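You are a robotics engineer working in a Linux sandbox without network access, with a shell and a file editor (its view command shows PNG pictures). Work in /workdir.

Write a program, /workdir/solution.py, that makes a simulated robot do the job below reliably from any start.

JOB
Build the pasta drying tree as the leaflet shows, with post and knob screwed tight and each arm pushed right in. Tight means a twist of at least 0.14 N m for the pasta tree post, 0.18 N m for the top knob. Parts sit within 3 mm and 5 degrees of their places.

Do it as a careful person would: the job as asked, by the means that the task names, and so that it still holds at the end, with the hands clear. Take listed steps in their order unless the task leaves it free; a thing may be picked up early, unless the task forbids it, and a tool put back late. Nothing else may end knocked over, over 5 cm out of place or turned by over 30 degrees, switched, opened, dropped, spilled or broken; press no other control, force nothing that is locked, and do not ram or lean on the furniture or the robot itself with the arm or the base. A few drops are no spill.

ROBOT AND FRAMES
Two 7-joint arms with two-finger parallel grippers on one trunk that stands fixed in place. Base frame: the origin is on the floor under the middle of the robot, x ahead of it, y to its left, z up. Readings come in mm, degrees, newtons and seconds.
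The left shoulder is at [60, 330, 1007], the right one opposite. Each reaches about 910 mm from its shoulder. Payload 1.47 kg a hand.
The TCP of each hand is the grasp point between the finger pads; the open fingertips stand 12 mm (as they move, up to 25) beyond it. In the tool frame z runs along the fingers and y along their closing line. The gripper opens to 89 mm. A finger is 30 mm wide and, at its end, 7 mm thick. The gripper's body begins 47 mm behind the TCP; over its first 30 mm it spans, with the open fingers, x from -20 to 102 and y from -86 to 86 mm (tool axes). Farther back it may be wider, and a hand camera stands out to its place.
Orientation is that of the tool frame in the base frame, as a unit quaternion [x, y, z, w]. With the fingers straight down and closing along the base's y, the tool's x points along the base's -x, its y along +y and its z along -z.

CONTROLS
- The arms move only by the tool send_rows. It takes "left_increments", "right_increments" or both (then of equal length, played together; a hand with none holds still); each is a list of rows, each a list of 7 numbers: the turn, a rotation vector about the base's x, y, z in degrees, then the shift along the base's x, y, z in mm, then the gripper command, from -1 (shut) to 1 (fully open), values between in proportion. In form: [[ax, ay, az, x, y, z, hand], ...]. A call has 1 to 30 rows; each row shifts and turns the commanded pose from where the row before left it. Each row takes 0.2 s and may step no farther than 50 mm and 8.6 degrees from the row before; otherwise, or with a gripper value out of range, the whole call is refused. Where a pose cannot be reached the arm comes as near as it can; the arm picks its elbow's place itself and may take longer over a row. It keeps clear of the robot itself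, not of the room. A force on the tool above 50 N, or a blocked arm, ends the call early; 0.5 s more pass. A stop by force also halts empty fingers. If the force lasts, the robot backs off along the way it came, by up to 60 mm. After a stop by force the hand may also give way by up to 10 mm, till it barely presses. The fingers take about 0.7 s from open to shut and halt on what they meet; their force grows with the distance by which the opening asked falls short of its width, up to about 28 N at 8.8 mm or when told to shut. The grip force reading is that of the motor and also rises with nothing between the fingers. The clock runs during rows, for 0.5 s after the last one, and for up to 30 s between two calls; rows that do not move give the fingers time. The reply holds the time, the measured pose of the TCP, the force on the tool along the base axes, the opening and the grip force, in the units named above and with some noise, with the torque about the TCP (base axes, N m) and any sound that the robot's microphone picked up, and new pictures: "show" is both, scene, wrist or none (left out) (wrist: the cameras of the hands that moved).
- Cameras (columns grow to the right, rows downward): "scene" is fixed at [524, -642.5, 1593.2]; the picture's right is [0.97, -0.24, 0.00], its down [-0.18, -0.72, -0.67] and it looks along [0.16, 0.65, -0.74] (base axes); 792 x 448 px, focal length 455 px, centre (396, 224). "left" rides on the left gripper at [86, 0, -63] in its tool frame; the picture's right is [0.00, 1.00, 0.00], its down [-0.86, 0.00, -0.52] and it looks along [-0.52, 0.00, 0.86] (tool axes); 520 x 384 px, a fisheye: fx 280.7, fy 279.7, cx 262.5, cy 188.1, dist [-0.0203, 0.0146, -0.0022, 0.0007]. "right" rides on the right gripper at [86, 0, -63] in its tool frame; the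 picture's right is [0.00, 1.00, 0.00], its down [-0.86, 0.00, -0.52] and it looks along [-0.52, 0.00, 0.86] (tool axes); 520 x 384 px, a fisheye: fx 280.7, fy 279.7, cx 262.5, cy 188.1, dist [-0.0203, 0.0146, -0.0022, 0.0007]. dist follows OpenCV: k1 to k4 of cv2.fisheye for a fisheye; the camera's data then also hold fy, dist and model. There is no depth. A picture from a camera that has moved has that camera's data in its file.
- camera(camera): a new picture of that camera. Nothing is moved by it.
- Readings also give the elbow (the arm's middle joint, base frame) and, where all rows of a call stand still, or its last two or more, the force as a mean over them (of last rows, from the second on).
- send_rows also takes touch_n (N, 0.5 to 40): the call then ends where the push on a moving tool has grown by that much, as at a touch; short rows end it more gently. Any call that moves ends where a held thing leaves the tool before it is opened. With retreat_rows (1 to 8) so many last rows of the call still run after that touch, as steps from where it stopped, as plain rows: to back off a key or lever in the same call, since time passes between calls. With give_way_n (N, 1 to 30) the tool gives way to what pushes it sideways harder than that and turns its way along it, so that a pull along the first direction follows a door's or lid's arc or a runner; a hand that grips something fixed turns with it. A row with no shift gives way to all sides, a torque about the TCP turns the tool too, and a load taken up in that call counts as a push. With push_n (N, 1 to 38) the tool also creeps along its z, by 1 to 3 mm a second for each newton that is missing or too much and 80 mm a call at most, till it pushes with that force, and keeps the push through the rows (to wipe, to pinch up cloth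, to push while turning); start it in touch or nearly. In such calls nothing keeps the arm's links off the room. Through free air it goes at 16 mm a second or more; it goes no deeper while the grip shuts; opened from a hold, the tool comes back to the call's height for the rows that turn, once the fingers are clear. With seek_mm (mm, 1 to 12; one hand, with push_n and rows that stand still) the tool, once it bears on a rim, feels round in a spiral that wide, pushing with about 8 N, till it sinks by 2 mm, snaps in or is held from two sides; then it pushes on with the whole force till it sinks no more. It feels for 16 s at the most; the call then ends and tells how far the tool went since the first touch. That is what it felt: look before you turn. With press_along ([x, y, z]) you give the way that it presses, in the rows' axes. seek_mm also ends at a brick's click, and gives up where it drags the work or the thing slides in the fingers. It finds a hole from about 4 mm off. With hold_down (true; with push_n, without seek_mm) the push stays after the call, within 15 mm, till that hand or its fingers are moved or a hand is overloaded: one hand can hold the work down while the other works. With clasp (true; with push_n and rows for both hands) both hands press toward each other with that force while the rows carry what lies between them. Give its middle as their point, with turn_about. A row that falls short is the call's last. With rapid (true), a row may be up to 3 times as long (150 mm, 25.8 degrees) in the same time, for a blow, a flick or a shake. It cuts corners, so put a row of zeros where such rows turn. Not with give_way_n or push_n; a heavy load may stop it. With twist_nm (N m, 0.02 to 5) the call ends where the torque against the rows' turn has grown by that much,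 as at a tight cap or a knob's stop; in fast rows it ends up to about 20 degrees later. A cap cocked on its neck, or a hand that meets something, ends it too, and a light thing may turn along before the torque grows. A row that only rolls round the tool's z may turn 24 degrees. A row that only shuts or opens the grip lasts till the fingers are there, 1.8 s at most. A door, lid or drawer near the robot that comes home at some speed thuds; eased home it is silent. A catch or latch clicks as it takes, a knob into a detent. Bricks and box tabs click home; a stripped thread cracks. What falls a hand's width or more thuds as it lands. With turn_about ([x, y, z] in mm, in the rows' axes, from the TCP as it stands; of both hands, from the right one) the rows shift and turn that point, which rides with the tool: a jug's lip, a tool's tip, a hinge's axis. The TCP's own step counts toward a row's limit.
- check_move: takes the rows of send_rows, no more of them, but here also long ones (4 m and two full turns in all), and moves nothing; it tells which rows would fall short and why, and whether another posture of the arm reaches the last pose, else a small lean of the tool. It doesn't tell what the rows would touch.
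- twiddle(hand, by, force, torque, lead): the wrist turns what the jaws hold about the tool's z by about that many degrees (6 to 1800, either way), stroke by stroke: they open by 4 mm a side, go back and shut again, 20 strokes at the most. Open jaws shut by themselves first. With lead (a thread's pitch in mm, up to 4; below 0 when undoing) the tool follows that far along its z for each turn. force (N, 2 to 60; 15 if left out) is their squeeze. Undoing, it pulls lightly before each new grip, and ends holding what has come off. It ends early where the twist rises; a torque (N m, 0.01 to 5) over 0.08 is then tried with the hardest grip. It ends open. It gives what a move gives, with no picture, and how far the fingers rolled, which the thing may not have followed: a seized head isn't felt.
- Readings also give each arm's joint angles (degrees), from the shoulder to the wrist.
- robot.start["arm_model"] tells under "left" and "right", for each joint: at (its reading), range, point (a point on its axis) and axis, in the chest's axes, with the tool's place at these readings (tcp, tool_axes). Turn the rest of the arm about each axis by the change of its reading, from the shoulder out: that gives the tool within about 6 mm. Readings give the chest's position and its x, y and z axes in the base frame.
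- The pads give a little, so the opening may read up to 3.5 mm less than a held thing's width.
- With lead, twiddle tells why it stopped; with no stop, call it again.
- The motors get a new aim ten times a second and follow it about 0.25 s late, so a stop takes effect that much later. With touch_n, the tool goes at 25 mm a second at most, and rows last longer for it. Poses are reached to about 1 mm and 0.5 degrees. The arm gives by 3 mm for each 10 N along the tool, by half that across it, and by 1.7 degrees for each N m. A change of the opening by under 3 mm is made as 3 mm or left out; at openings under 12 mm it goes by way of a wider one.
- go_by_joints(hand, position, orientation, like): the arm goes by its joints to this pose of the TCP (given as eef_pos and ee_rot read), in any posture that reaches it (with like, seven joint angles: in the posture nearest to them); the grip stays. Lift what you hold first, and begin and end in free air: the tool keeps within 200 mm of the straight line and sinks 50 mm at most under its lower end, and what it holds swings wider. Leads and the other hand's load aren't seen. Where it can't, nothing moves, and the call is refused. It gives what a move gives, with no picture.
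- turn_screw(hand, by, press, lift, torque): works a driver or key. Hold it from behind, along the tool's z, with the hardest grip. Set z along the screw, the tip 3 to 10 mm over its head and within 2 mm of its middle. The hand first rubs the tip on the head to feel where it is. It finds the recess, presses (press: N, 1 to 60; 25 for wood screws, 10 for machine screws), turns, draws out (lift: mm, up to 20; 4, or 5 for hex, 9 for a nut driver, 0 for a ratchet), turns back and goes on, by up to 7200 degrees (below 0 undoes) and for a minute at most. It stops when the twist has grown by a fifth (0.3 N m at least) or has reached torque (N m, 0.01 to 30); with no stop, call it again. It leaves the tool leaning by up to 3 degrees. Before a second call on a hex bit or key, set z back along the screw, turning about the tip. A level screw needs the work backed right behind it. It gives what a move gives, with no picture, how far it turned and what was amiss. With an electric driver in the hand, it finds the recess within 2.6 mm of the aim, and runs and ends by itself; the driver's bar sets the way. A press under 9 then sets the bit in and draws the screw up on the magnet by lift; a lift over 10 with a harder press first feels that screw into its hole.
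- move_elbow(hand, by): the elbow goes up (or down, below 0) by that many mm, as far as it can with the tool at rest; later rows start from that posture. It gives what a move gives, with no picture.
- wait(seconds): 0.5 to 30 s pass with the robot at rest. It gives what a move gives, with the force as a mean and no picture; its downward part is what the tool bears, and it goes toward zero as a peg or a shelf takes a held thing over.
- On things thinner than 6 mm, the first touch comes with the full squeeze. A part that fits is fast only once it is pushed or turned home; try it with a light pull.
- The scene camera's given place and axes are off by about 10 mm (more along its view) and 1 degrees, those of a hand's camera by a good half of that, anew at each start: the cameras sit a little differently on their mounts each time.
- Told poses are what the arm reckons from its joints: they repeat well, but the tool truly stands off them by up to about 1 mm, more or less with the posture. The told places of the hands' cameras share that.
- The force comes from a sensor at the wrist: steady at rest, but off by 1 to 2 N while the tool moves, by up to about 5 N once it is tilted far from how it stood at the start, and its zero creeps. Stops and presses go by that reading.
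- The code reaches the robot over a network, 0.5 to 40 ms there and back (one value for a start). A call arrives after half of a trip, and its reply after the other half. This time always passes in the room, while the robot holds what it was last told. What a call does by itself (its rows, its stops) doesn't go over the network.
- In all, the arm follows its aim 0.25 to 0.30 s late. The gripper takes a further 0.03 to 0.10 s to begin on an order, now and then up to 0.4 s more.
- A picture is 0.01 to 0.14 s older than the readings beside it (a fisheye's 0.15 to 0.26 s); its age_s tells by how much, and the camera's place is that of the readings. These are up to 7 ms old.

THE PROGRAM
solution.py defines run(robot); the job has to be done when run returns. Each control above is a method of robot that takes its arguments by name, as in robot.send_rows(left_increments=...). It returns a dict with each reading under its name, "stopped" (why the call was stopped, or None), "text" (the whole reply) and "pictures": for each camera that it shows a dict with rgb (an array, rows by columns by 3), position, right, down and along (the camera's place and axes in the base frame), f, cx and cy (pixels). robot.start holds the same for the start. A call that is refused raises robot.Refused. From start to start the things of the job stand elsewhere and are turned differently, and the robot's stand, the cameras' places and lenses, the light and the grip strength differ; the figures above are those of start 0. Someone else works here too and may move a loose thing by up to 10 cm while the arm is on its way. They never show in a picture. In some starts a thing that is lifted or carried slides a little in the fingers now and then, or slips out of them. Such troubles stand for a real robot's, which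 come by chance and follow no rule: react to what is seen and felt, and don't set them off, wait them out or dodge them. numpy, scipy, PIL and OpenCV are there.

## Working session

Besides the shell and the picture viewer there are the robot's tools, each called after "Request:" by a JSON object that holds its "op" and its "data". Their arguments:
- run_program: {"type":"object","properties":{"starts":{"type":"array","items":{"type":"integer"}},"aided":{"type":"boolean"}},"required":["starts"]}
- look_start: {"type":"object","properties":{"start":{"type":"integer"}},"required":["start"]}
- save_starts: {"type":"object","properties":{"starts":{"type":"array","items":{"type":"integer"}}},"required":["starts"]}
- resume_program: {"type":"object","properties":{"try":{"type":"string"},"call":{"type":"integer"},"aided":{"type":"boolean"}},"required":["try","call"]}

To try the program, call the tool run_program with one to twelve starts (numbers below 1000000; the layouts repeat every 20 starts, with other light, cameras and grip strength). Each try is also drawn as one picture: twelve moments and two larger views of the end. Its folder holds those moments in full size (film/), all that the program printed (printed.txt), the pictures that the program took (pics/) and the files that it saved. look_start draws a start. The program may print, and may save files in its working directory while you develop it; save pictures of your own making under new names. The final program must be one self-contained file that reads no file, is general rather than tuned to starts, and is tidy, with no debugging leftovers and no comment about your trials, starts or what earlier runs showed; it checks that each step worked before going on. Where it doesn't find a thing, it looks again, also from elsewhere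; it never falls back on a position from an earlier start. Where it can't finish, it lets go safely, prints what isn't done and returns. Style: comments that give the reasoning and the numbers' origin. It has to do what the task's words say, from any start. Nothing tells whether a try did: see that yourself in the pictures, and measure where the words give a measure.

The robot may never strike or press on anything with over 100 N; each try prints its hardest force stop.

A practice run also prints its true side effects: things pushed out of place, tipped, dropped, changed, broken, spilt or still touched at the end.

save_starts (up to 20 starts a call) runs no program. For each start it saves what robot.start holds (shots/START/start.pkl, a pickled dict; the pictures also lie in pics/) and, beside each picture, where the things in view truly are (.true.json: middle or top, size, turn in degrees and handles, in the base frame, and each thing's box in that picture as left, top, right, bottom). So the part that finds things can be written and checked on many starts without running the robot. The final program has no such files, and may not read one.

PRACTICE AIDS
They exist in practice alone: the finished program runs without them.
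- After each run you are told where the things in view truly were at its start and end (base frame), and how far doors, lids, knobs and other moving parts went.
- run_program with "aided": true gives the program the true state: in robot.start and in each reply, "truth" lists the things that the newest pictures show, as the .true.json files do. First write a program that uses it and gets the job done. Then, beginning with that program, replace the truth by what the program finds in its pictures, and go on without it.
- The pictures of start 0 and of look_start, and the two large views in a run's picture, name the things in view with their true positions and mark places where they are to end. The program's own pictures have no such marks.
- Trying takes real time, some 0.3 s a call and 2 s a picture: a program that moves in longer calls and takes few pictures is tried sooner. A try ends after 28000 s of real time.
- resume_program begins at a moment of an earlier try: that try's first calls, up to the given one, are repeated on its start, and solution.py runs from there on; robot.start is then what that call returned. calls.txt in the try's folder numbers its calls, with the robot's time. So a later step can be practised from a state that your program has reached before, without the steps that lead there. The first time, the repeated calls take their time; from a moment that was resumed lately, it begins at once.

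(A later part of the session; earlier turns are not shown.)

View /workdir/v/m1.png

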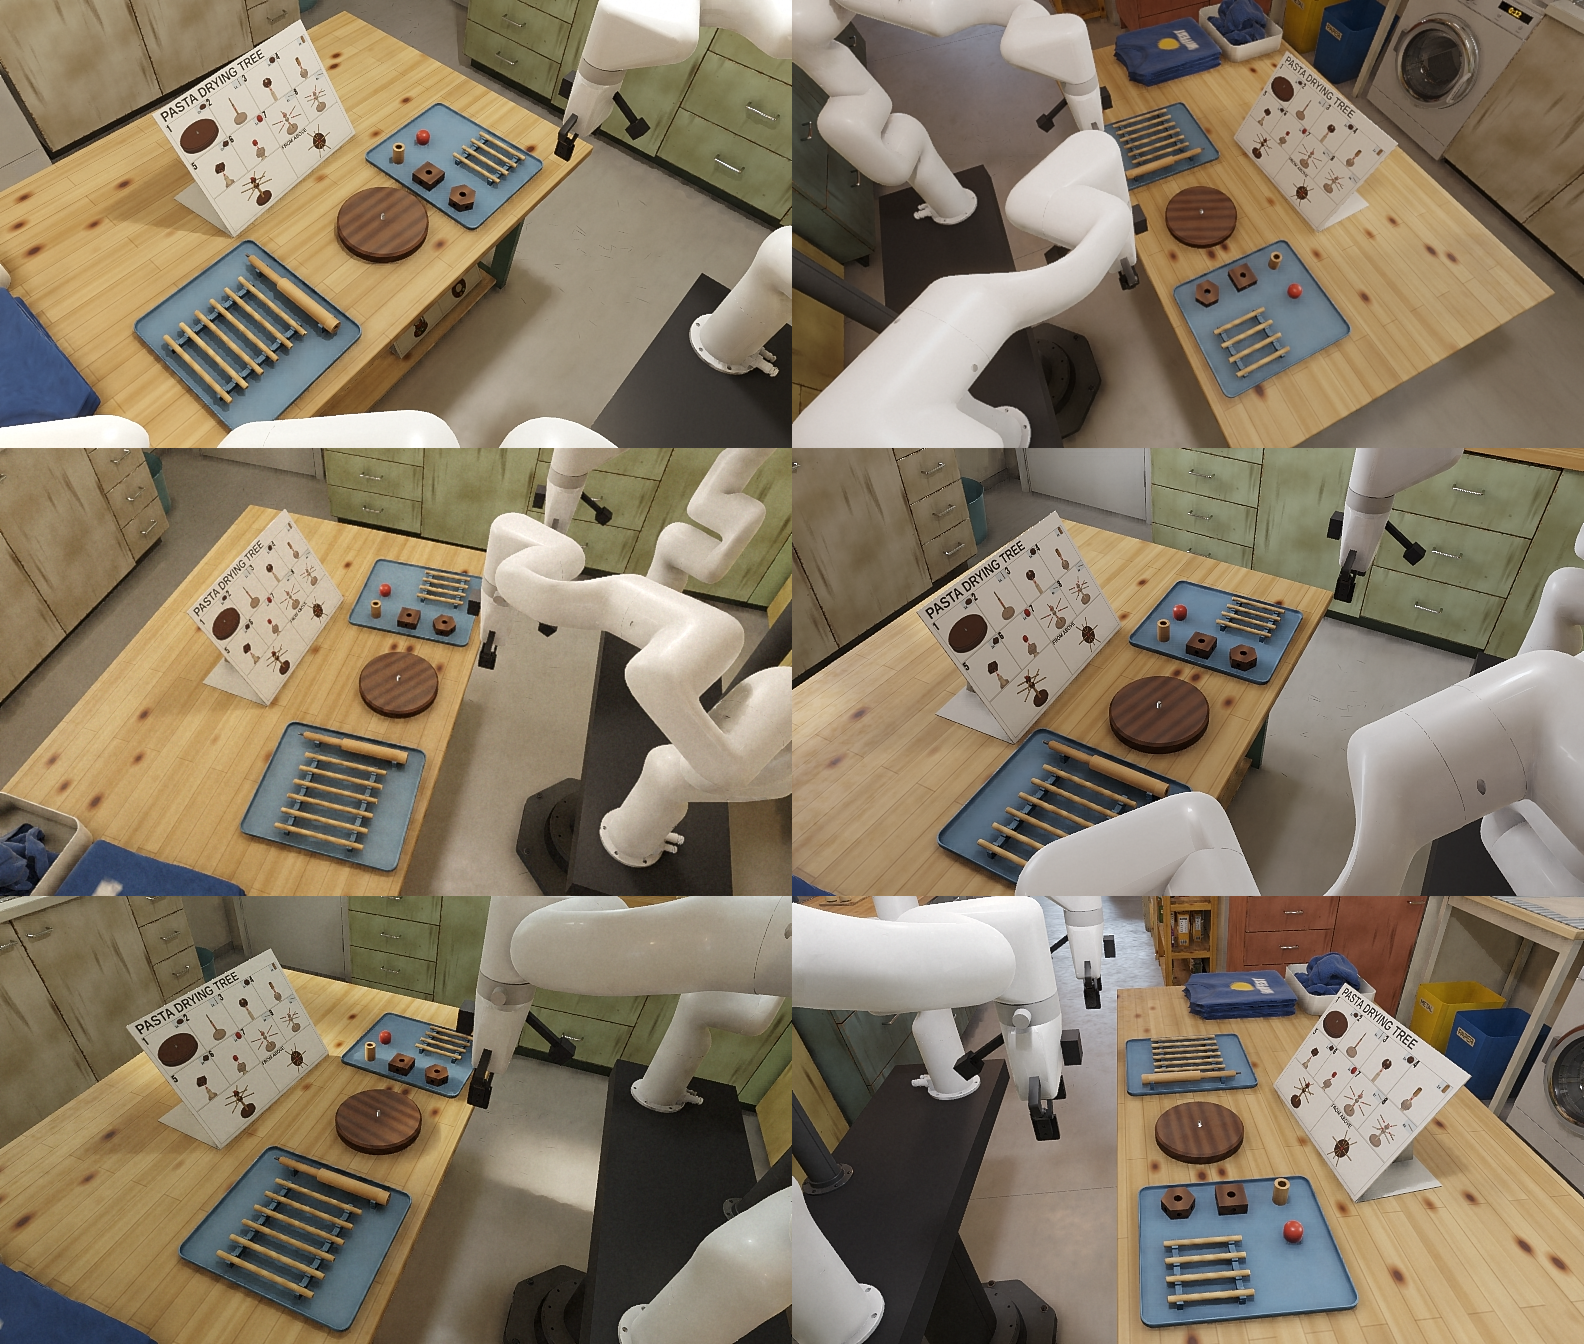

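View /workdir/v/m2.png

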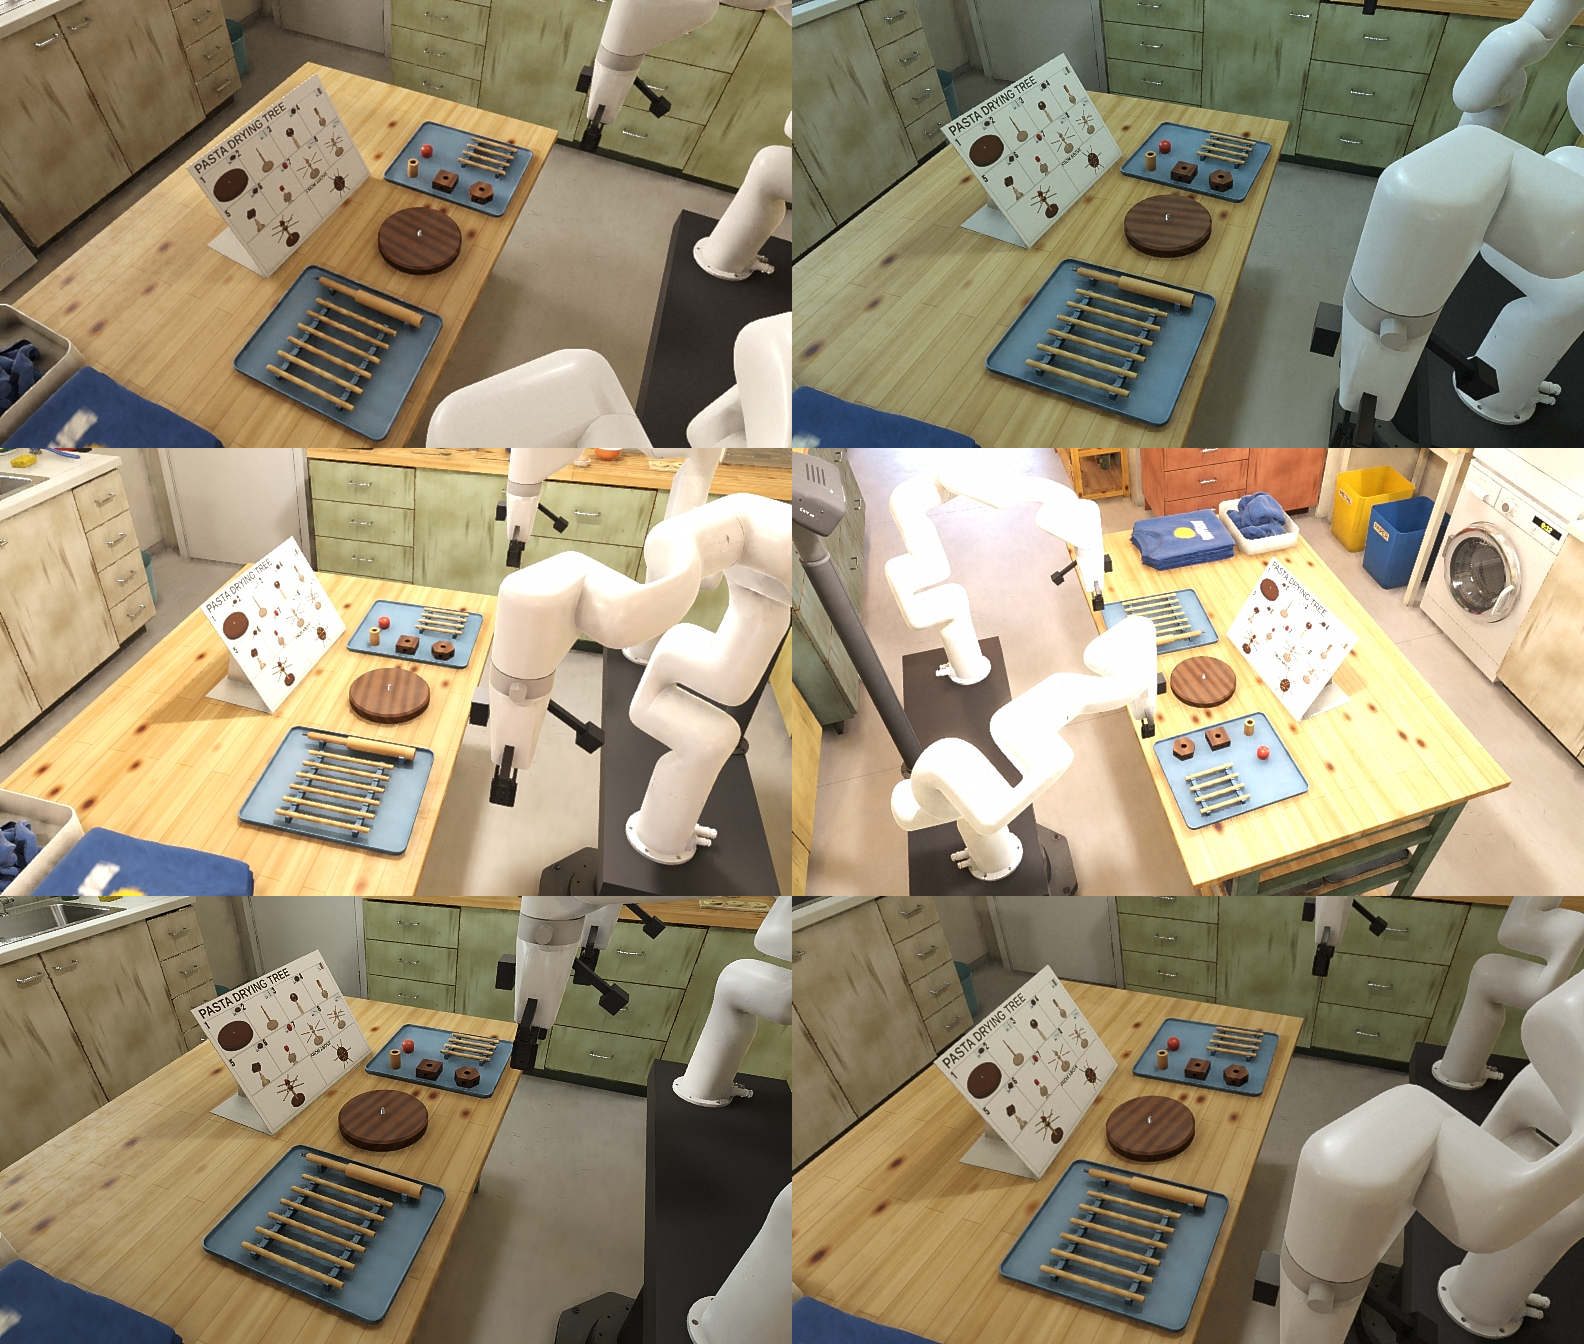

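```bash
cd /workdir; cat > dev/base0.py <<'EOF'
import numpy as np, pickle, cv2
from scipy.spatial.transform import Rotation as Rot
np.set_printoptions(precision=2, suppress=True, linewidth=200)
def unit(v):
    v=np.asarray(v,float); return v/np.linalg.norm(v)
def frame(z,x):
    z=unit(z); x=np.asarray(x,float); x=unit(x-z*(x@z)); return np.column_stack([x,np.cross(z,x),z])
def rot(axis,deg): return Rot.from_rotvec(unit(axis)*np.radians(deg)).as_matrix()
DOWN=frame([0,0,-1],[-1,0,0])
CAM=np.array([86,0,-63.]); 
class Bot:
    def __init__(s,robot):
        s.r=robot; s.last=dict(robot.start); s.grip={'left':1.,'right':1.}; s.n=0
    def upd(s,r):
        s.last.update(r); return r
    def pose(s,h): return np.array(s.last[h+'_eef_pos'],float), Rot.from_quat(s.last[h+'_ee_rot']).as_matrix()
    def rows(s,h,p,R=None,step=40,turn=7,grip=None):
        p0,R0=s.pose(h)
        if R is None: R=R0
        rv=Rot.from_matrix(R@R0.T).as_rotvec(degrees=True); d=np.asarray(p,float)-p0
        n=int(max(1,np.ceil(np.linalg.norm(d)/step),np.ceil(np.linalg.norm(rv)/turn)))
        if grip is not None: s.grip[h]=grip
        return [[*map(float,rv/n),*map(float,d/n),s.grip[h]]]*n
    def move(s,h,p,R=None,step=40,turn=7,grip=None,**kw):
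        rows=s.rows(h,p,R,step,turn,grip)
        while rows:
            r=s.upd(s.r.send_rows(**{h+'_increments':rows[:30]},**kw)); rows=rows[30:]
            if r['stopped']: print('STOP',r['stopped']); break
        q,Q=s.pose(h)
        print(h,'to',np.array(p),'at',q,'err',q-p,'ang',0 if R is None else round(np.degrees(Rot.from_matrix(Q@R.T).magnitude()),2),'F',r[h+'_ft_force'],'J',r[h+'_joint angles'],'t',r['time'])
        return r
    def snap(s,c,name):
        r=s.r.camera(camera=c); p=r['pictures'][c]
        pickle.dump(dict(pic=p,last={k:v for k,v in s.last.items() if k not in('pictures',)}),open(name+'.pkl','wb'))
        cv2.imwrite(name+'.png',p['rgb'][...,::-1]); return p
    def look(s,h,target,along,dist,up=(-1,0,0)):
        # camera axis 'along', tool x towards 'up' side
        a=unit(along); u=np.asarray(up,float); u=unit(u-a*(u@a))
        c,sn=0.8556,0.5176
        z=c*a+sn*u; x=-sn*a+c*u
        R=frame(z,x); p=np.asarray(target,float)-a*dist-R@CAM
        return s.move(h,p,R)
EOF
cat > dev/e1.py <<'EOF'
def run(robot):
    b=Bot(robot)
    print(robot.start.keys())
    r=b.move('right',[500,-156,1050],DOWN); print(r['text']); print(r.keys())
    b.move('right',[700,-200,1000],DOWN); b.snap('right','r0')
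    b.look('right',[690,-160,750],[0,0,-1],330); b.snap('right','r1')
    b.move('right',[640,-115,850],DOWN); b.snap('right','r2')
    b.move('right',[791,-160,850],DOWN); b.snap('right','r3')
    b.move('right',[640,-260,850],DOWN); b.snap('right','r4')
    b.move('right',[699,87,900],DOWN); b.snap('right','r5')
    b.move('right',[699,87,820],DOWN); b.snap('right','r6')
    b.move('right',[650,0,1000],DOWN)
    b.look('right',[990,0,880],[0.8,0,-0.6],260,up=(0,0,1)); b.snap('right','l0'); b.snap('scene','s0')
    b.move('right',[450,-200,1050],DOWN)
    b.move('left',[600,450,1050],DOWN); b.snap('left','p0')
    b.move('left',[690,304,900],DOWN); b.snap('left','p1')
    b.move('left',[790,304,850],DOWN); b.snap('left','p2')
    b.move('left',[560,304,850],DOWN); b.snap('left','p3')
    b.move('left',[690,420,850],DOWN); b.snap('left','p4')
EOF
cat dev/base0.py dev/e1.py > solution.py
python - <<'EOF'
import numpy as np,json
c=json.load(open('start0/pics/000_scene.json'))
def ray(u,v): return np.array(c['along'])+np.array(c['right'])*(u-c['cx'])/c['f']+np.array(c['down'])*(v-c['cy'])/c['f']
def hit(u,v,z):
    d=ray(u,v);p=np.array(c['position']);return p+d*(z-p[2])/d[2]
for uv in [(650,465),(1020,935),(1285,820)]: print(hit(290+uv[0]/4,70+uv[1]/4,740))
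for z in (940,980,1020):
  for uv in [(900,78),(1413,518)]: print(hit(290+uv[0]/4,70+uv[1]/4,z))
EOF
```

```text
[893.73349794 213.22428147 740.        ]
[ 969.92793235 -193.22439382  740.        ]
[1153.03168076 -158.59455218  740.        ]
[1089.04801071  331.68100364  940.        ]
[1172.90725381 -117.96854827  940.        ]
[1054.44617294  272.02509405  980.        ]
[1133.17012865 -150.08927403  980.        ]
[1019.84433518  212.36918446 1020.        ]
[1093.43300349 -182.2099998  1020.        ]
```

```bash
cd /workdir; python - <<'EOF'
s=open('dev/e1.py').read()
s=s.replace("""    b.look('right',[990,0,880],[0.8,0,-0.6],260,up=(0,0,1)); b.snap('right','l0'); b.snap('scene','s0')
""","""    b.look('right',[1005,25,870],[0.8,0.15,-0.6],330,up=(0,0,-1)); b.snap('right','l0'); b.snap('scene','s0')
    b.look('right',[985,125,870],[0.8,0.15,-0.6],230,up=(0,0,-1)); b.snap('right','l1')
    b.look('right',[1025,-75,870],[0.8,0.15,-0.6],230,up=(0,0,-1)); b.snap('right','l2')
    b.look('right',[970,-20,800],[0.7,0.13,-0.7],210,up=(0,0,-1)); b.snap('right','l3')
""")
open('dev/e1.py','w').write(s)
EOF
cat dev/base0.py dev/e1.py > solution.py
```

```text
(no output)
```

Request:
{"op": "run_program", "data": {"starts": [0]}}

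```text
start 0: the program ran to its end; ended at 32 s after 36 calls; force stops 0; side effects: none; picture: runs/002_start0/film.png
truly, at the start (base frame, mm): pasta tree foot middle [699.0, 87.0, 761.0], turned -164.0 degrees; six-sided hub middle [596.0, -115.0, 757.0], turned -89.0 degrees; long drying arm middle [678.0, 526.0, 761.0], turned -1.0 degrees; long drying arm middle [677.0, 491.0, 761.0], turned -1.0 degrees; long drying arm middle [676.0, 456.0, 761.0], turned -1.0 degrees; long drying arm middle [676.0, 421.0, 761.0], turned -1.0 degrees; long drying arm middle [675.0, 386.0, 761.0], turned -1.0 degrees; long drying arm middle [674.0, 351.0, 761.0], turned -1.0 degrees; square hub middle [696.0, -113.0, 757.0], turned -89.0 degrees; short drying arm middle [632.0, -210.0, 761.0], turned 1.0 degrees; short drying arm middle [633.0, -245.0, 761.0], turned 1.0 degrees; short drying arm middle [634.0, -280.0, 761.0], turned 1.0 degrees; short drying arm middle [634.0, -315.0, 761.0], turned 1.0 degrees; spacer sleeve middle [791.0, -112.0, 766.0], turned -89.0 degrees; pasta tree post middle [673.0, 304.0, 766.0], turned -91.0 degrees; top knob middle [792.0, -202.0, 761.0], turned -89.0 degrees
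truly, at the end (base frame, mm): pasta tree foot middle [699.0, 87.0, 761.0], turned -164.0 degrees; six-sided hub middle [596.0, -115.0, 757.0], turned -89.0 degrees; long drying arm middle [678.0, 526.0, 761.0], turned -1.0 degrees; long drying arm middle [677.0, 491.0, 761.0], turned -1.0 degrees; long drying arm middle [676.0, 456.0, 761.0], turned -1.0 degrees; long drying arm middle [676.0, 421.0, 761.0], turned -1.0 degrees; long drying arm middle [675.0, 386.0, 761.0], turned -1.0 degrees; long drying arm middle [674.0, 351.0, 761.0], turned -1.0 degrees; square hub middle [696.0, -113.0, 757.0], turned -89.0 degrees; short drying arm middle [632.0, -210.0, 761.0], turned 1.0 degrees; short drying arm middle [633.0, -245.0, 761.0], turned 1.0 degrees; short drying arm middle [634.0, -280.0, 761.0], turned 1.0 degrees; short drying arm middle [634.0, -315.0, 761.0], turned 1.0 degrees; spacer sleeve middle [791.0, -112.0, 766.0], turned -89.0 degrees; pasta tree post middle [673.0, 304.0, 766.0], turned -91.0 degrees; top knob middle [792.0, -202.0, 761.0], turned -89.0 degrees

right to [ 640 -115  850] at [ 640.  -115.6  848.3] err [ 0.  -0.6 -1.7] ang 0.34 F [0.0, 0.0, 0.1] J [34.2, 37.0, -18.1, 86.8, 12.5, 58.5, -167.1] t 6.9
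right to [ 791 -160  850] at [ 755.2 -149.1  849.3] err [-35.8  10.9  -0.7] ang 0.11 F [0.4, -0.5, -0.7] J [17.1, 74.1, -15.4, 19.5, 14.9, 87.1, -168.0] t 9.2
right to [ 640 -260  850] at [ 639.9 -260.3  849.4] err [-0.1 -0.3 -0.6] ang 0.16 F [0.0, 0.1, 0.1] J [12.0, 28.9, -6.0, 97.8, 3.7, 53.4, -175.6] t 11.8
right to [699  87 900] at [685.4  10.5 888.7] err [-13.6 -76.5 -11.3] ang 0.16 F [0.0, 0.0, 0.1] J [28.5, 67.2, 0.1, 25.2, 0.0, 87.6, -151.5] t 14.2
right to [699  87 820] at [684.9  12.8 886.2] err [-14.1 -74.2  66.2] ang 0.16 F [0.1, 0.0, 0.1] J [28.7, 67.8, 0.1, 24.6, 0.0, 87.6, -151.3] t 14.9
right to [ 650    0 1000] at [ 650.3    0.1 1000.1] err [0.3 0.1 0.1] ang 0.16 F [0.0, -0.1, 0.5] J [29.1, 52.1, 0.3, 34.0, -0.2, 93.8, -150.8] t 16.2
right to [ 845.68   -4.87 1040.39] at [ 659.4   -0.9 1000.5] err [-186.28    3.97  -39.89] ang 23.7 F [0.0, 0.0, -0.2] J [28.9, 58.4, 0.0, 22.7, -0.4, 97.9, -151.2] t 17.1
right to [904.8  109.96 981.06] at [ 660.2   -0.4 1001.3] err [-244.6  -110.36   20.24] ang 23.29 F [0.1, -0.2, 0.1] J [29.0, 59.9, -0.1, 19.8, -0.5, 98.9, -151.6] t 17.8
right to [944.8  -90.04 981.06] at [664.7  -3.  999.6] err [-280.1    87.04   18.54] ang 22.84 F [0.0, -0.1, -0.1] J [28.8, 59.4, -0.2, 21.1, -0.7, 97.8, -151.9] t 18.6
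right to [920.01 -29.28 907.45] at [667.8  -4.  998. ] err [-252.21   25.28   90.55] ang 15.5 F [-0.1, 0.0, 0.3] J [28.6, 58.8, -0.2, 22.6, -0.8, 96.5, -152.3] t 19.3
right to [ 450 -200 1050] at [ 449.7 -200.7 1050.3] err [-0.3 -0.7  0.3] ang 0.16 F [-0.4, -0.3, 0.5] J [21.6, -13.3, -2.9, 117.2, -0.6, 76.1, -161.1] t 21.8
left to [ 600  450 1050] at [ 600.7  450.6 1050.9] err [0.7 0.6 0.9] ang 0.0 F [0.0, -0.1, 0.3] J [-22.7, 15.5, 12.2, 84.0, -3.3, 80.8, 169.6] t 23.9
left to [690 304 900] at [689.9 303.6 898.8] err [-0.1 -0.4 -1.2] ang 0.16 F [-0.2, -0.3, -0.2] J [16.3, 36.3, -19.4, 79.5, 12.5, 66.3, 175.3] t 25.8
left to [790 304 850] at [776.2 304.6 853.4] err [-13.8   0.6   3.4] ang 0.28 F [0.0, -0.4, -0.6] J [8.4, 73.0, -32.8, 23.2, 31.2, 87.5, 176.2] t 27.2
left to [560 304 850] at [561.3 303.3 851.8] err [ 1.3 -0.7  1.8] ang 0.28 F [0.1, 0.0, 0.1] J [69.8, 45.2, -77.6, 115.6, 50.6, 63.6, 149.0] t 29.9
left to [690 420 850] at [690.1 419.6 849.9] err [ 0.1 -0.4 -0.1] ang 0.16 F [-0.1, 0.1, 0.1] J [30.7, 57.8, -62.6, 78.0, 51.2, 74.3, 146.3] t 32.2
```

```bash
cd /workdir; ls runs/002_start0 runs/002_start0/*/ | head -100; head -60 runs/002_start0/printed.txt; cat runs/002_start0/calls.txt | head -20
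cat > dev/mont.py <<'EOF'
import sys,cv2,numpy as np
# mont.py out cols scale files...
out,cols,sc=sys.argv[1],int(sys.argv[2]),float(sys.argv[3]); fs=sys.argv[4:]
ims=[]
for f in fs:
    im=cv2.imread(f); im=cv2.resize(im,None,fx=sc,fy=sc,interpolation=cv2.INTER_CUBIC if sc>1 else cv2.INTER_AREA)
    cv2.putText(im,f.split('/')[-1][:-4],(4,14),0,0.5,(0,255,255),1); ims.append(im)
h=max(i.shape[0] for i in ims);w=max(i.shape[1] for i in ims)
M=np.zeros((h*-(-len(ims)//cols),w*cols,3),np.uint8)
for k,i in enumerate(ims): M[k//cols*h:k//cols*h+i.shape[0],k%cols*w:k%cols*w+i.shape[1]]=i
cv2.imwrite(out,M)
EOF
```

```text
runs/002_start0:
calls.txt
film
film.png
l0.pkl
l0.png
l1.pkl
l1.png
l2.pkl
l2.png
l3.pkl
l3.png
p0.pkl
p0.png
p1.pkl
p1.png
p2.pkl
p2.png
p3.pkl
p3.png
p4.pkl
p4.png
pics
printed.txt
r0.pkl
r0.png
r1.pkl
r1.png
r2.pkl
r2.png
r3.pkl
r3.png
r4.pkl
r4.png
r5.pkl
r5.png
r6.pkl
r6.png
s0.pkl
s0.png
solution.py

runs/002_start0/film/:
00_0s.png
01_7s.png
02_7s.png
03_14s.png
04_14s.png
05_17s.png
06_17s.png
07_24s.png
08_24s.png
09_30s.png
10_30s.png
11_32s.png

runs/002_start0/pics/:
000_left.json
000_left.png
000_right.json
000_right.png
000_scene.json
000_scene.png
003_right.json
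003_right.png
005_right.json
005_right.png
008_right.json
008_right.png
010_right.json
010_right.png
012_right.json
012_right.png
015_right.json
015_right.png
017_right.json
017_right.png
020_right.json
020_right.png
021_scene.json
021_scene.png
023_right.json
023_right.png
025_right.json
025_right.png
027_right.json
027_right.png
031_left.json
031_left.png
033_left.json
033_left.png
035_left.json
035_left.png
038_left.json
038_left.png
040_left.json
040_left.png
dict_keys(['stopped', 'text', 'time', 'left_eef_pos', 'left_ee_rot', 'left_ft_force', 'left_torque', 'left_finger_gap', 'left_grasp_force', 'left_joint angles', 'left_elbow', 'right_eef_pos', 'right_ee_rot', 'right_ft_force', 'right_torque', 'right_finger_gap', 'right_grasp_force', 'right_joint angles', 'right_elbow', 'chest position', 'chest axes', 'pictures', 'arm_model'])
right to [ 500 -156 1050] at [ 500.5 -155.8 1050. ] err [0.5 0.2 0. ] ang 0.11 F [-0.1, 0.1, 0.2] J [65.3, -1.5, -43.1, 104.5, -1.0, 76.7, -157.6] t 0.9
time: 0.9
left_eef_pos: [334.6, 621.9, 1001.2]
left_ee_rot: [0.0, 1.0, 0.001, 0.001]
left_ft_force: [0.3, 0.3, 0.0]
left_torque: [-0.04, 0.04, 0.0]
left_finger_gap: 88.8
left_grasp_force: 0.1
left_joint angles: [-41.1, -14.5, -5.2, 126.4, -1.4, 68.0, 134.4]
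left_elbow: [40.1, 318.1, 1304.0]
right_eef_pos: [500.5, -155.8, 1050.0]
right_ee_rot: [0.0, 1.0, 0.0, -0.001]
right_ft_force: [-0.1, 0.1, 0.2]
right_torque: [-0.01, -0.01, -0.01]
right_finger_gap: 88.8
right_grasp_force: 0.1
right_joint angles: [65.3, -1.5, -43.1, 104.5, -1.0, 76.7, -157.6]
right_elbow: [105.2, -317.0, 1301.1]
right joints allow a turn about the tool's z of: [330.0, -10.0]
chest position: [0.1, -0.1, 1006.9]
chest axes: [[1.0, 0.0, 0.0], [0.0, 1.0, 0.0], [0.0, 0.0, 1.0]]
dict_keys(['stopped', 'text', 'time', 'left_eef_pos', 'left_ee_rot', 'left_ft_force', 'left_torque', 'left_finger_gap', 'left_grasp_force', 'left_joint angles', 'left_elbow', 'right_eef_pos', 'right_ee_rot', 'right_ft_force', 'right_torque', 'right_finger_gap', 'right_grasp_force', 'right_joint angles', 'right_elbow', "right joints allow a turn about the tool's z of", 'chest position', 'chest axes', 'pictures'])
right to [ 700 -200 1000] at [ 699.1 -200.3 1001.5] err [-0.9 -0.3  1.5] ang 0.0 F [0.1, 0.0, -0.1] J [23.8, 41.8, -23.6, 54.1, 15.5, 86.7, -175.2] t 3.4
right to [ 730.97 -160.    981.58] at [ 703.8 -194.6  999.1] err [-27.17 -34.6   17.52] ang 26.82 F [-0.1, 0.0, 0.1] J [16.3, 57.5, -21.1, 24.7, 18.5, 103.6, -172.2] t 4.5
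right to [ 640 -115  850] at [ 640.  -115.6  848.3] err [ 0.  -0.6 -1.7] ang 0.34 F [0.0, 0.0, 0.1] J [34.2, 37.0, -18.1, 86.8, 12.5, 58.5, -167.1] t 6.9
right to [ 791 -160  850] at [ 755.2 -149.1  849.3] err [-35.8  10.9  -0.7] ang 0.11 F [0.4, -0.5, -0.7] J [17.1, 74.1, -15.4, 19.5, 14.9, 87.1, -168.0] t 9.2
right to [ 640 -260  850] at [ 639.9 -260.3  849.4] err [-0.1 -0.3 -0.6] ang 0.16 F [0.0, 0.1, 0.1] J [12.0, 28.9, -6.0, 97.8, 3.7, 53.4, -175.6] t 11.8
right to [699  87 900] at [685.4  10.5 888.7] err [-13.6 -76.5 -11.3] ang 0.16 F [0.0, 0.0, 0.1] J [28.5, 67.2, 0.1, 25.2, 0.0, 87.6, -151.5] t 14.2
right to [699  87 820] at [684.9  12.8 886.2] err [-14.1 -74.2  66.2] ang 0.16 F [0.1, 0.0, 0.1] J [28.7, 67.8, 0.1, 24.6, 0.0, 87.6, -151.3] t 14.9
right to [ 650    0 1000] at [ 650.3    0.1 1000.1] err [0.3 0.1 0.1] ang 0.16 F [0.0, -0.1, 0.5] J [29.1, 52.1, 0.3, 34.0, -0.2, 93.8, -150.8] t 16.2
right to [ 845.68   -4.87 1040.39] at [ 659.4   -0.9 1000.5] err [-186.28    3.97  -39.89] ang 23.7 F [0.0, 0.0, -0.2] J [28.9, 58.4, 0.0, 22.7, -0.4, 97.9, -151.2] t 17.1
right to [904.8  109.96 981.06] at [ 660.2   -0.4 1001.3] err [-244.6  -110.36   20.24] ang 23.29 F [0.1, -0.2, 0.1] J [29.0, 59.9, -0.1, 19.8, -0.5, 98.9, -151.6] t 17.8
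right to [944.8  -90.04 981.06] at [664.7  -3.  999.6] err [-280.1    87.04   18.54] ang 22.84 F [0.0, -0.1, -0.1] J [28.8, 59.4, -0.2, 21.1, -0.7, 97.8, -151.9] t 18.6
right to [920.01 -29.28 907.45] at [667.8  -4.  998. ] err [-252.21   25.28   90.55] ang 15.5 F [-0.1, 0.0, 0.3] J [28.6, 58.8, -0.2, 22.6, -0.8, 96.5, -152.3] t 19.3
right to [ 450 -200 1050] at [ 449.7 -200.7 1050.3] err [-0.3 -0.7  0.3] ang 0.16 F [-0.4, -0.3, 0.5] J [21.6, -13.3, -2.9, 117.2, -0.6, 76.1, -161.1] t 21.8
left to [ 600  450 1050] at [ 600.7  450.6 1050.9] err [0.7 0.6 0.9] ang 0.0 F [0.0, -0.1, 0.3] J [-22.7, 15.5, 12.2, 84.0, -3.3, 80.8, 169.6] t 23.9
left to [690 304 900] at [689.9 303.6 898.8] err [-0.1 -0.4 -1.2] ang 0.16 F [-0.2, -0.3, -0.2] J [16.3, 36.3, -19.4, 79.5, 12.5, 66.3, 175.3] t 25.8
left to [790 304 850] at [776.2 304.6 853.4] err [-13.8   0.6   3.4] ang 0.28 F [0.0, -0.4, -0.6] J [8.4, 73.0, -32.8, 23.2, 31.2, 87.5, 176.2] t 27.2
left to [560 304 850] at [561.3 303.3 851.8] err [ 1.3 -0.7  1.8] ang 0.28 F [0.1, 0.0, 0.1] J [69.8, 45.2, -77.6, 115.6, 50.6, 63.6, 149.0] t 29.9
left to [690 420 850] at [690.1 419.6 849.9] err [ 0.1 -0.4 -0.1] ang 0.16 F [-0.1, 0.1, 0.1] J [30.7, 57.8, -62.6, 78.0, 51.2, 74.3, 146.3] t 32.2
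1 0.9 s send_rows
2 3.4 s send_rows
3 3.4 s camera
4 4.5 s send_rows
5 4.5 s camera
6 6.9 s send_rows
7 6.9 s camera
8 9.2 s send_rows
9 9.2 s camera
10 11.8 s send_rows
11 11.8 s camera
12 14.2 s send_rows
13 14.2 s camera
14 14.9 s send_rows
15 14.9 s camera
16 16.2 s send_rows
17 17.1 s send_rows
18 17.1 s camera
19 17.1 s camera
20 17.8 s send_rows
```

```bash
cd /workdir; R=runs/002_start0; python dev/mont.py v/a.png 3 1.25 $R/r{0,2,3,4,5}.png $R/p{0,1,2,3}.png; python -c "
import cv2
im=cv2.imread('$R/l0.png')[::-1,::-1]; cv2.imwrite('v/b.png',cv2.resize(im,None,fx=3,fy=3,interpolation=cv2.INTER_CUBIC))"
```

```text
(no output)
```

View /workdir/v/a.png

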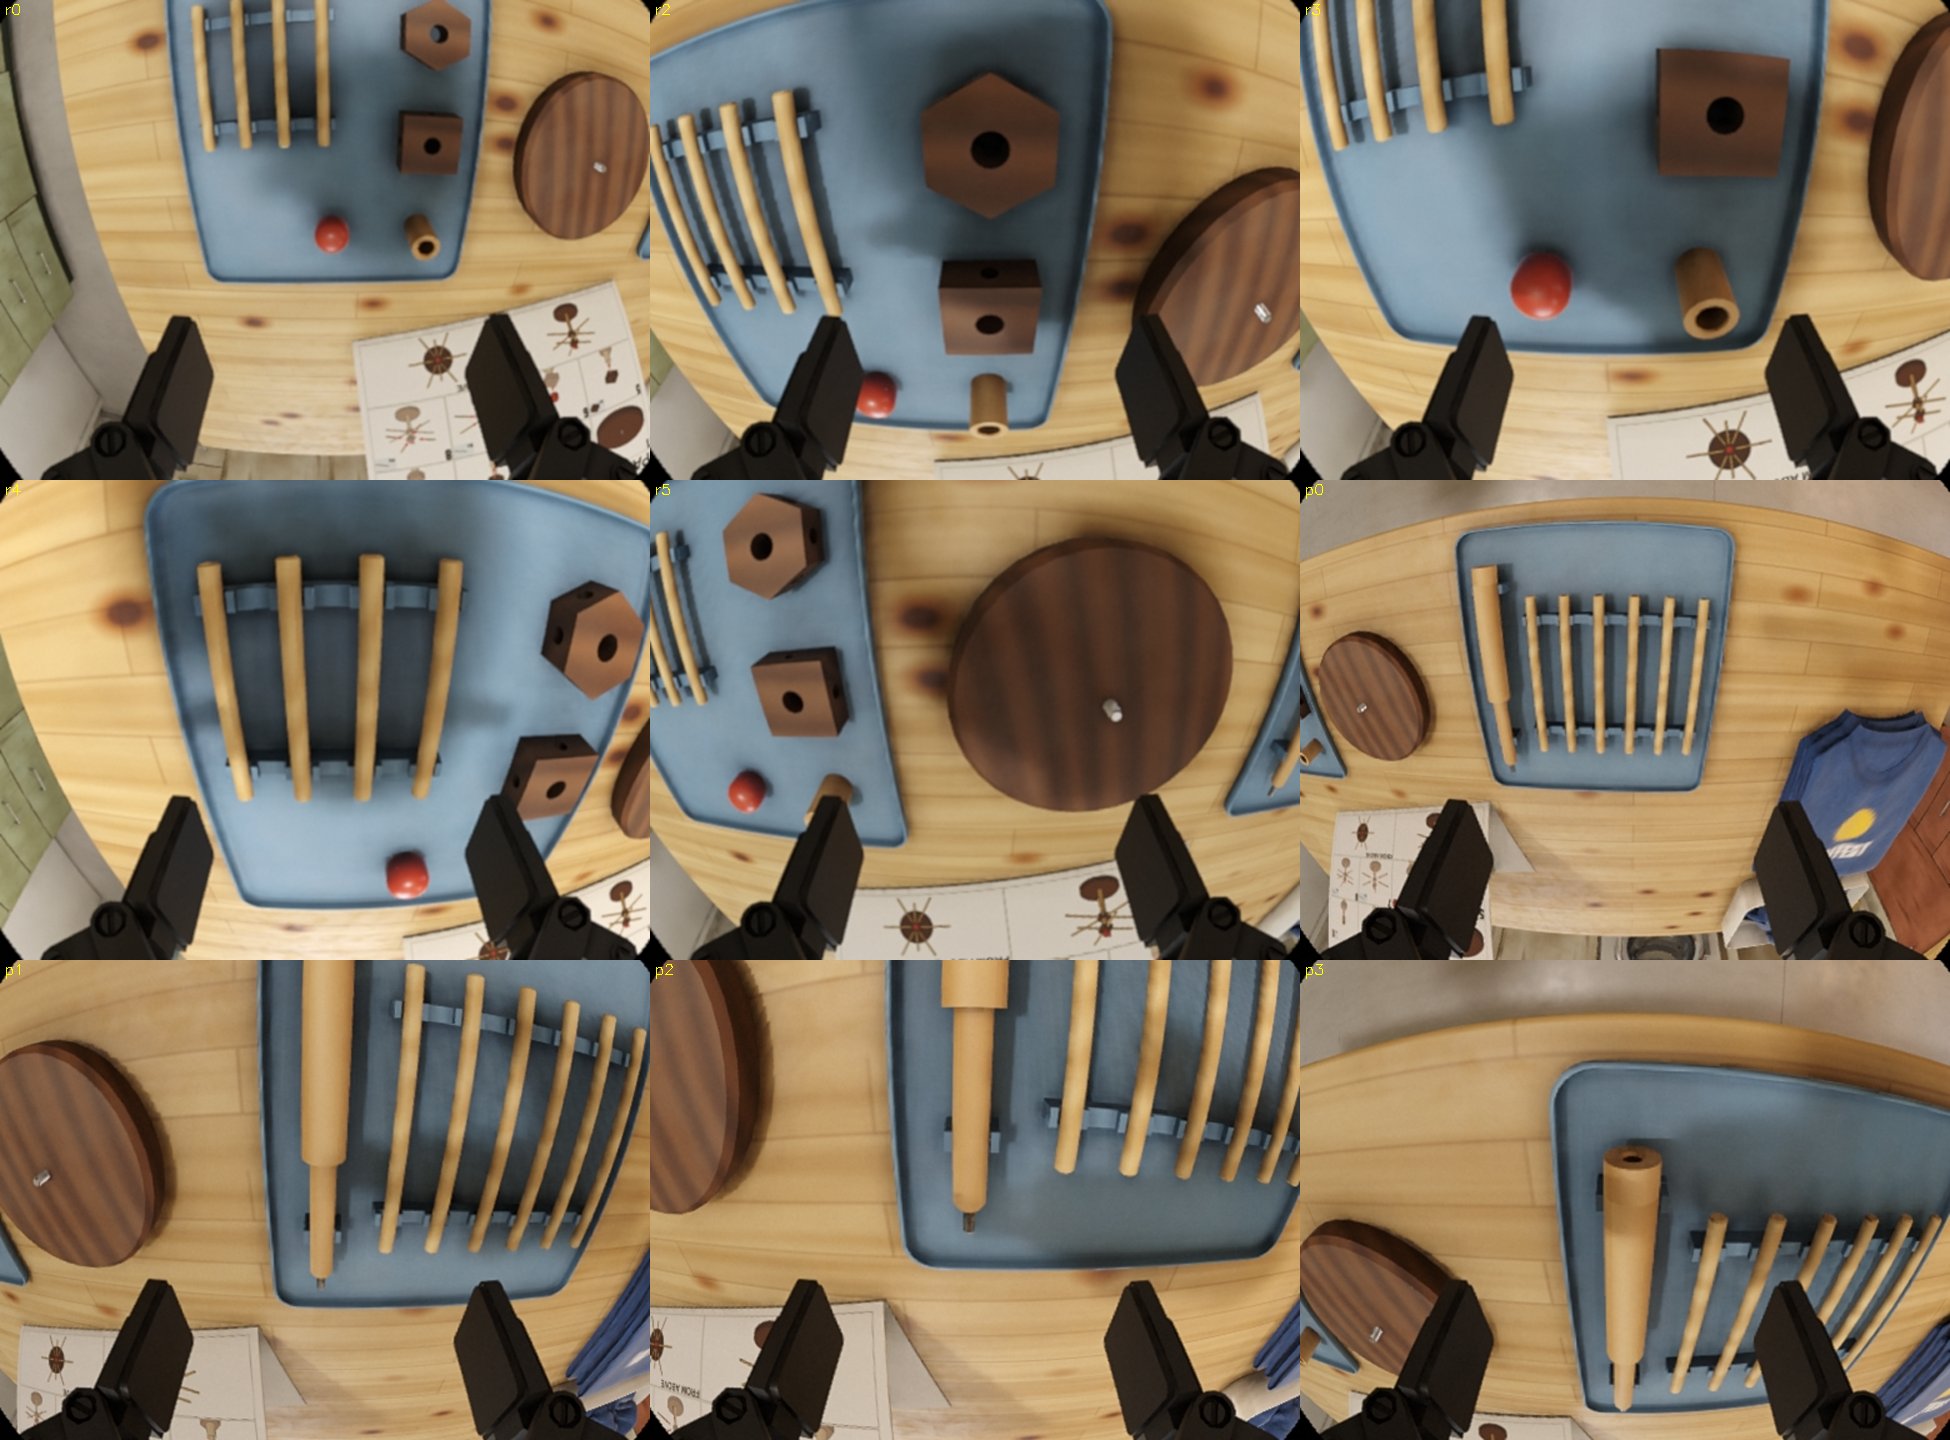

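```bash
cd /workdir; cat > dev/kin.py <<'EOF'
import numpy as np
from scipy.spatial.transform import Rotation as Rot
def rodr(a,t):
    K=np.array([[0,-a[2],a[1]],[a[2],0,-a[0]],[-a[1],a[0],0]]); return np.eye(3)+np.sin(t)*K+(1-np.cos(t))*K@K
class Kin:
    def __init__(s,start,h):
        m=start['arm_model'][h]; s.at=np.array(m['at']); s.rng=np.array(m['range'])
        c=np.array(start['chest position']); s.P=np.array(m['point'])+c; s.A=np.array(m['axis']); s.A/=np.linalg.norm(s.A,axis=1)[:,None]
        s.tcp=np.array(m['tcp'])+c; s.R=Rot.from_matrix(np.array(m['tool_axes']).T).as_matrix()
    def fk(s,q):
        R=np.eye(3);t=np.zeros(3);P=[];A=[]
        for i in range(7):
            p=R@s.P[i]+t;a=R@s.A[i];P.append(p);A.append(a)
            Q=rodr(a,np.radians(q[i]-s.at[i])); R=Q@R; t=Q@(t-p)+p
        return R@s.tcp+t,R@s.R,np.array(P),np.array(A)
    def ik(s,p,R,q0,it=100,margin=3):
        q=np.array(q0,float)
        for _ in range(it):
            x,Q,P,A=s.fk(q)
            e=np.r_[p-x,200*Rot.from_matrix(R@Q.T).as_rotvec()]
            if np.linalg.norm(e)<0.05: break
            J=np.vstack([np.cross(A,x-P).T,200*A.T])
            dq=np.degrees(J.T@np.linalg.solve(J@J.T+100*np.eye(6),e)); dq*=min(1,15/np.abs(dq).max())
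            q=np.clip(q+dq,s.rng[:,0]+margin,s.rng[:,1]-margin)
        return q,np.linalg.norm(e)
EOF
python - <<'EOF'
import sys;sys.path.insert(0,'dev')
from kin import *; from base0 import *
st=pickle.load(open('shots/0/start.pkl','rb'))
k=Kin(st,'right')
print(k.fk([17.1, 74.1, -15.4, 19.5, 14.9, 87.1, -168.0])[:3])
print(k.fk([0]*7))
k=Kin(st,'left')
print(k.fk([0]*7))
for j4 in (0,5,10,15,20,30,40):
    P=k.fk([0,0,0,j4,0,0,0])[2]; print(j4,np.linalg.norm(P[5]-P[1]))
EOF
```

```text
(array([ 755.06, -149.16,  848.88]), array([[-1.,  0., -0.],
       [ 0.,  1.,  0.],
       [ 0.,  0., -1.]]), array([[  60.1 , -330.1 , 1006.9 ],
       [  60.1 , -330.1 , 1006.9 ],
       [ 329.46, -247.29, 1087.13],
       [ 346.81, -256.53, 1038.48],
       [ 681.  , -165.26, 1095.75],
       [ 681.  , -165.26, 1095.75],
       [ 755.25, -149.36,  998.68]]))
(array([ -40.92, -330.2 , 1889.2 ]), array([[-1.,  0.,  0.],
       [-0., -1., -0.],
       [ 0., -0.,  1.]]), array([[  60.1 , -330.1 , 1006.9 ],
       [  60.1 , -330.1 , 1006.9 ],
       [  60.14, -330.13, 1299.9 ],
       [ 112.62, -330.13, 1299.9 ],
       [  35.12, -330.15, 1642.38],
       [  35.12, -330.15, 1642.38],
       [ -40.88, -330.19, 1739.4 ]]), array([[ 0.,  0.,  1.],
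       [ 0.,  1.,  0.],
       [-0., -0.,  1.],
       [ 0.,  1., -0.],
       [-0., -0.,  1.],
       [-0.,  1.,  0.],
       [ 0., -0.,  1.]]))
(array([ -40.8 ,  330.02, 1889.22]), array([[-1.,  0., -0.],
       [-0., -1.,  0.],
       [-0.,  0.,  1.]]), array([[  60.1 ,  329.9 , 1006.9 ],
       [  60.1 ,  329.9 , 1006.9 ],
       [  60.16,  329.89, 1299.93],
       [ 112.61,  329.89, 1299.94],
       [  35.15,  329.94, 1642.49],
       [  35.15,  329.94, 1642.49],
       [ -40.85,  329.97, 1739.42]]), array([[ 0.,  0., -1.],
       [-0.,  1.,  0.],
       [ 0., -0., -1.],
       [ 0.,  1., -0.],
       [ 0., -0., -1.],
       [-0.,  1., -0.],
       [ 0., -0., -1.]]))
0 636.0823429298832
5 641.0618026103081
10 644.8296733245124
15 647.3786307554707
20 648.703722016685
30 647.6743919141368
40 641.7496783393012
```

```bash
cd /workdir; cat > dev/e2.py <<'EOF'
def run(robot):
    b=Bot(robot)
    R=frame([0,0,-1],[0,1,0]); print(robot.check_move(right_increments=b.rows('right',[450,-200,1050],R,400,90))['text'])
    R=frame([0,0,-1],[0,-1,0]); print(robot.check_move(right_increments=b.rows('right',[450,-200,1050],R,400,90))['text'])
    r=b.upd(robot.go_by_joints(hand='right',position=[520,-200,1050],orientation=list(Rot.from_matrix(frame([0,0,-1],[1,0,0])).as_quat()),like=[20,0,0,110,0,70,20])); print(r['text'])
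    b.move('right',[650,-100,1000],frame([1,0.2,-0.1],[0,0,1]))
    a=[0.83,0.16,-0.54]
    b.look('right',[1005,25,860],a,330,up=(0,0,1)); b.snap('right','l0'); b.snap('scene','s0')
    for i,(t) in enumerate([[1010,160,890],[1030,50,890],[1050,-60,890],[980,110,830],[1000,-10,830],[1020,-110,830],[940,110,790],[965,-50,790]]):
        b.look('right',t,a,170,up=(0,0,1)); b.snap('right','l%d'%(i+1))
    b.move('right',[650,-100,1000],frame([1,0.2,-0.1],[0,0,1]))
EOF
cat dev/base0.py dev/e2.py > solution.py
```

```text
(no output)
```

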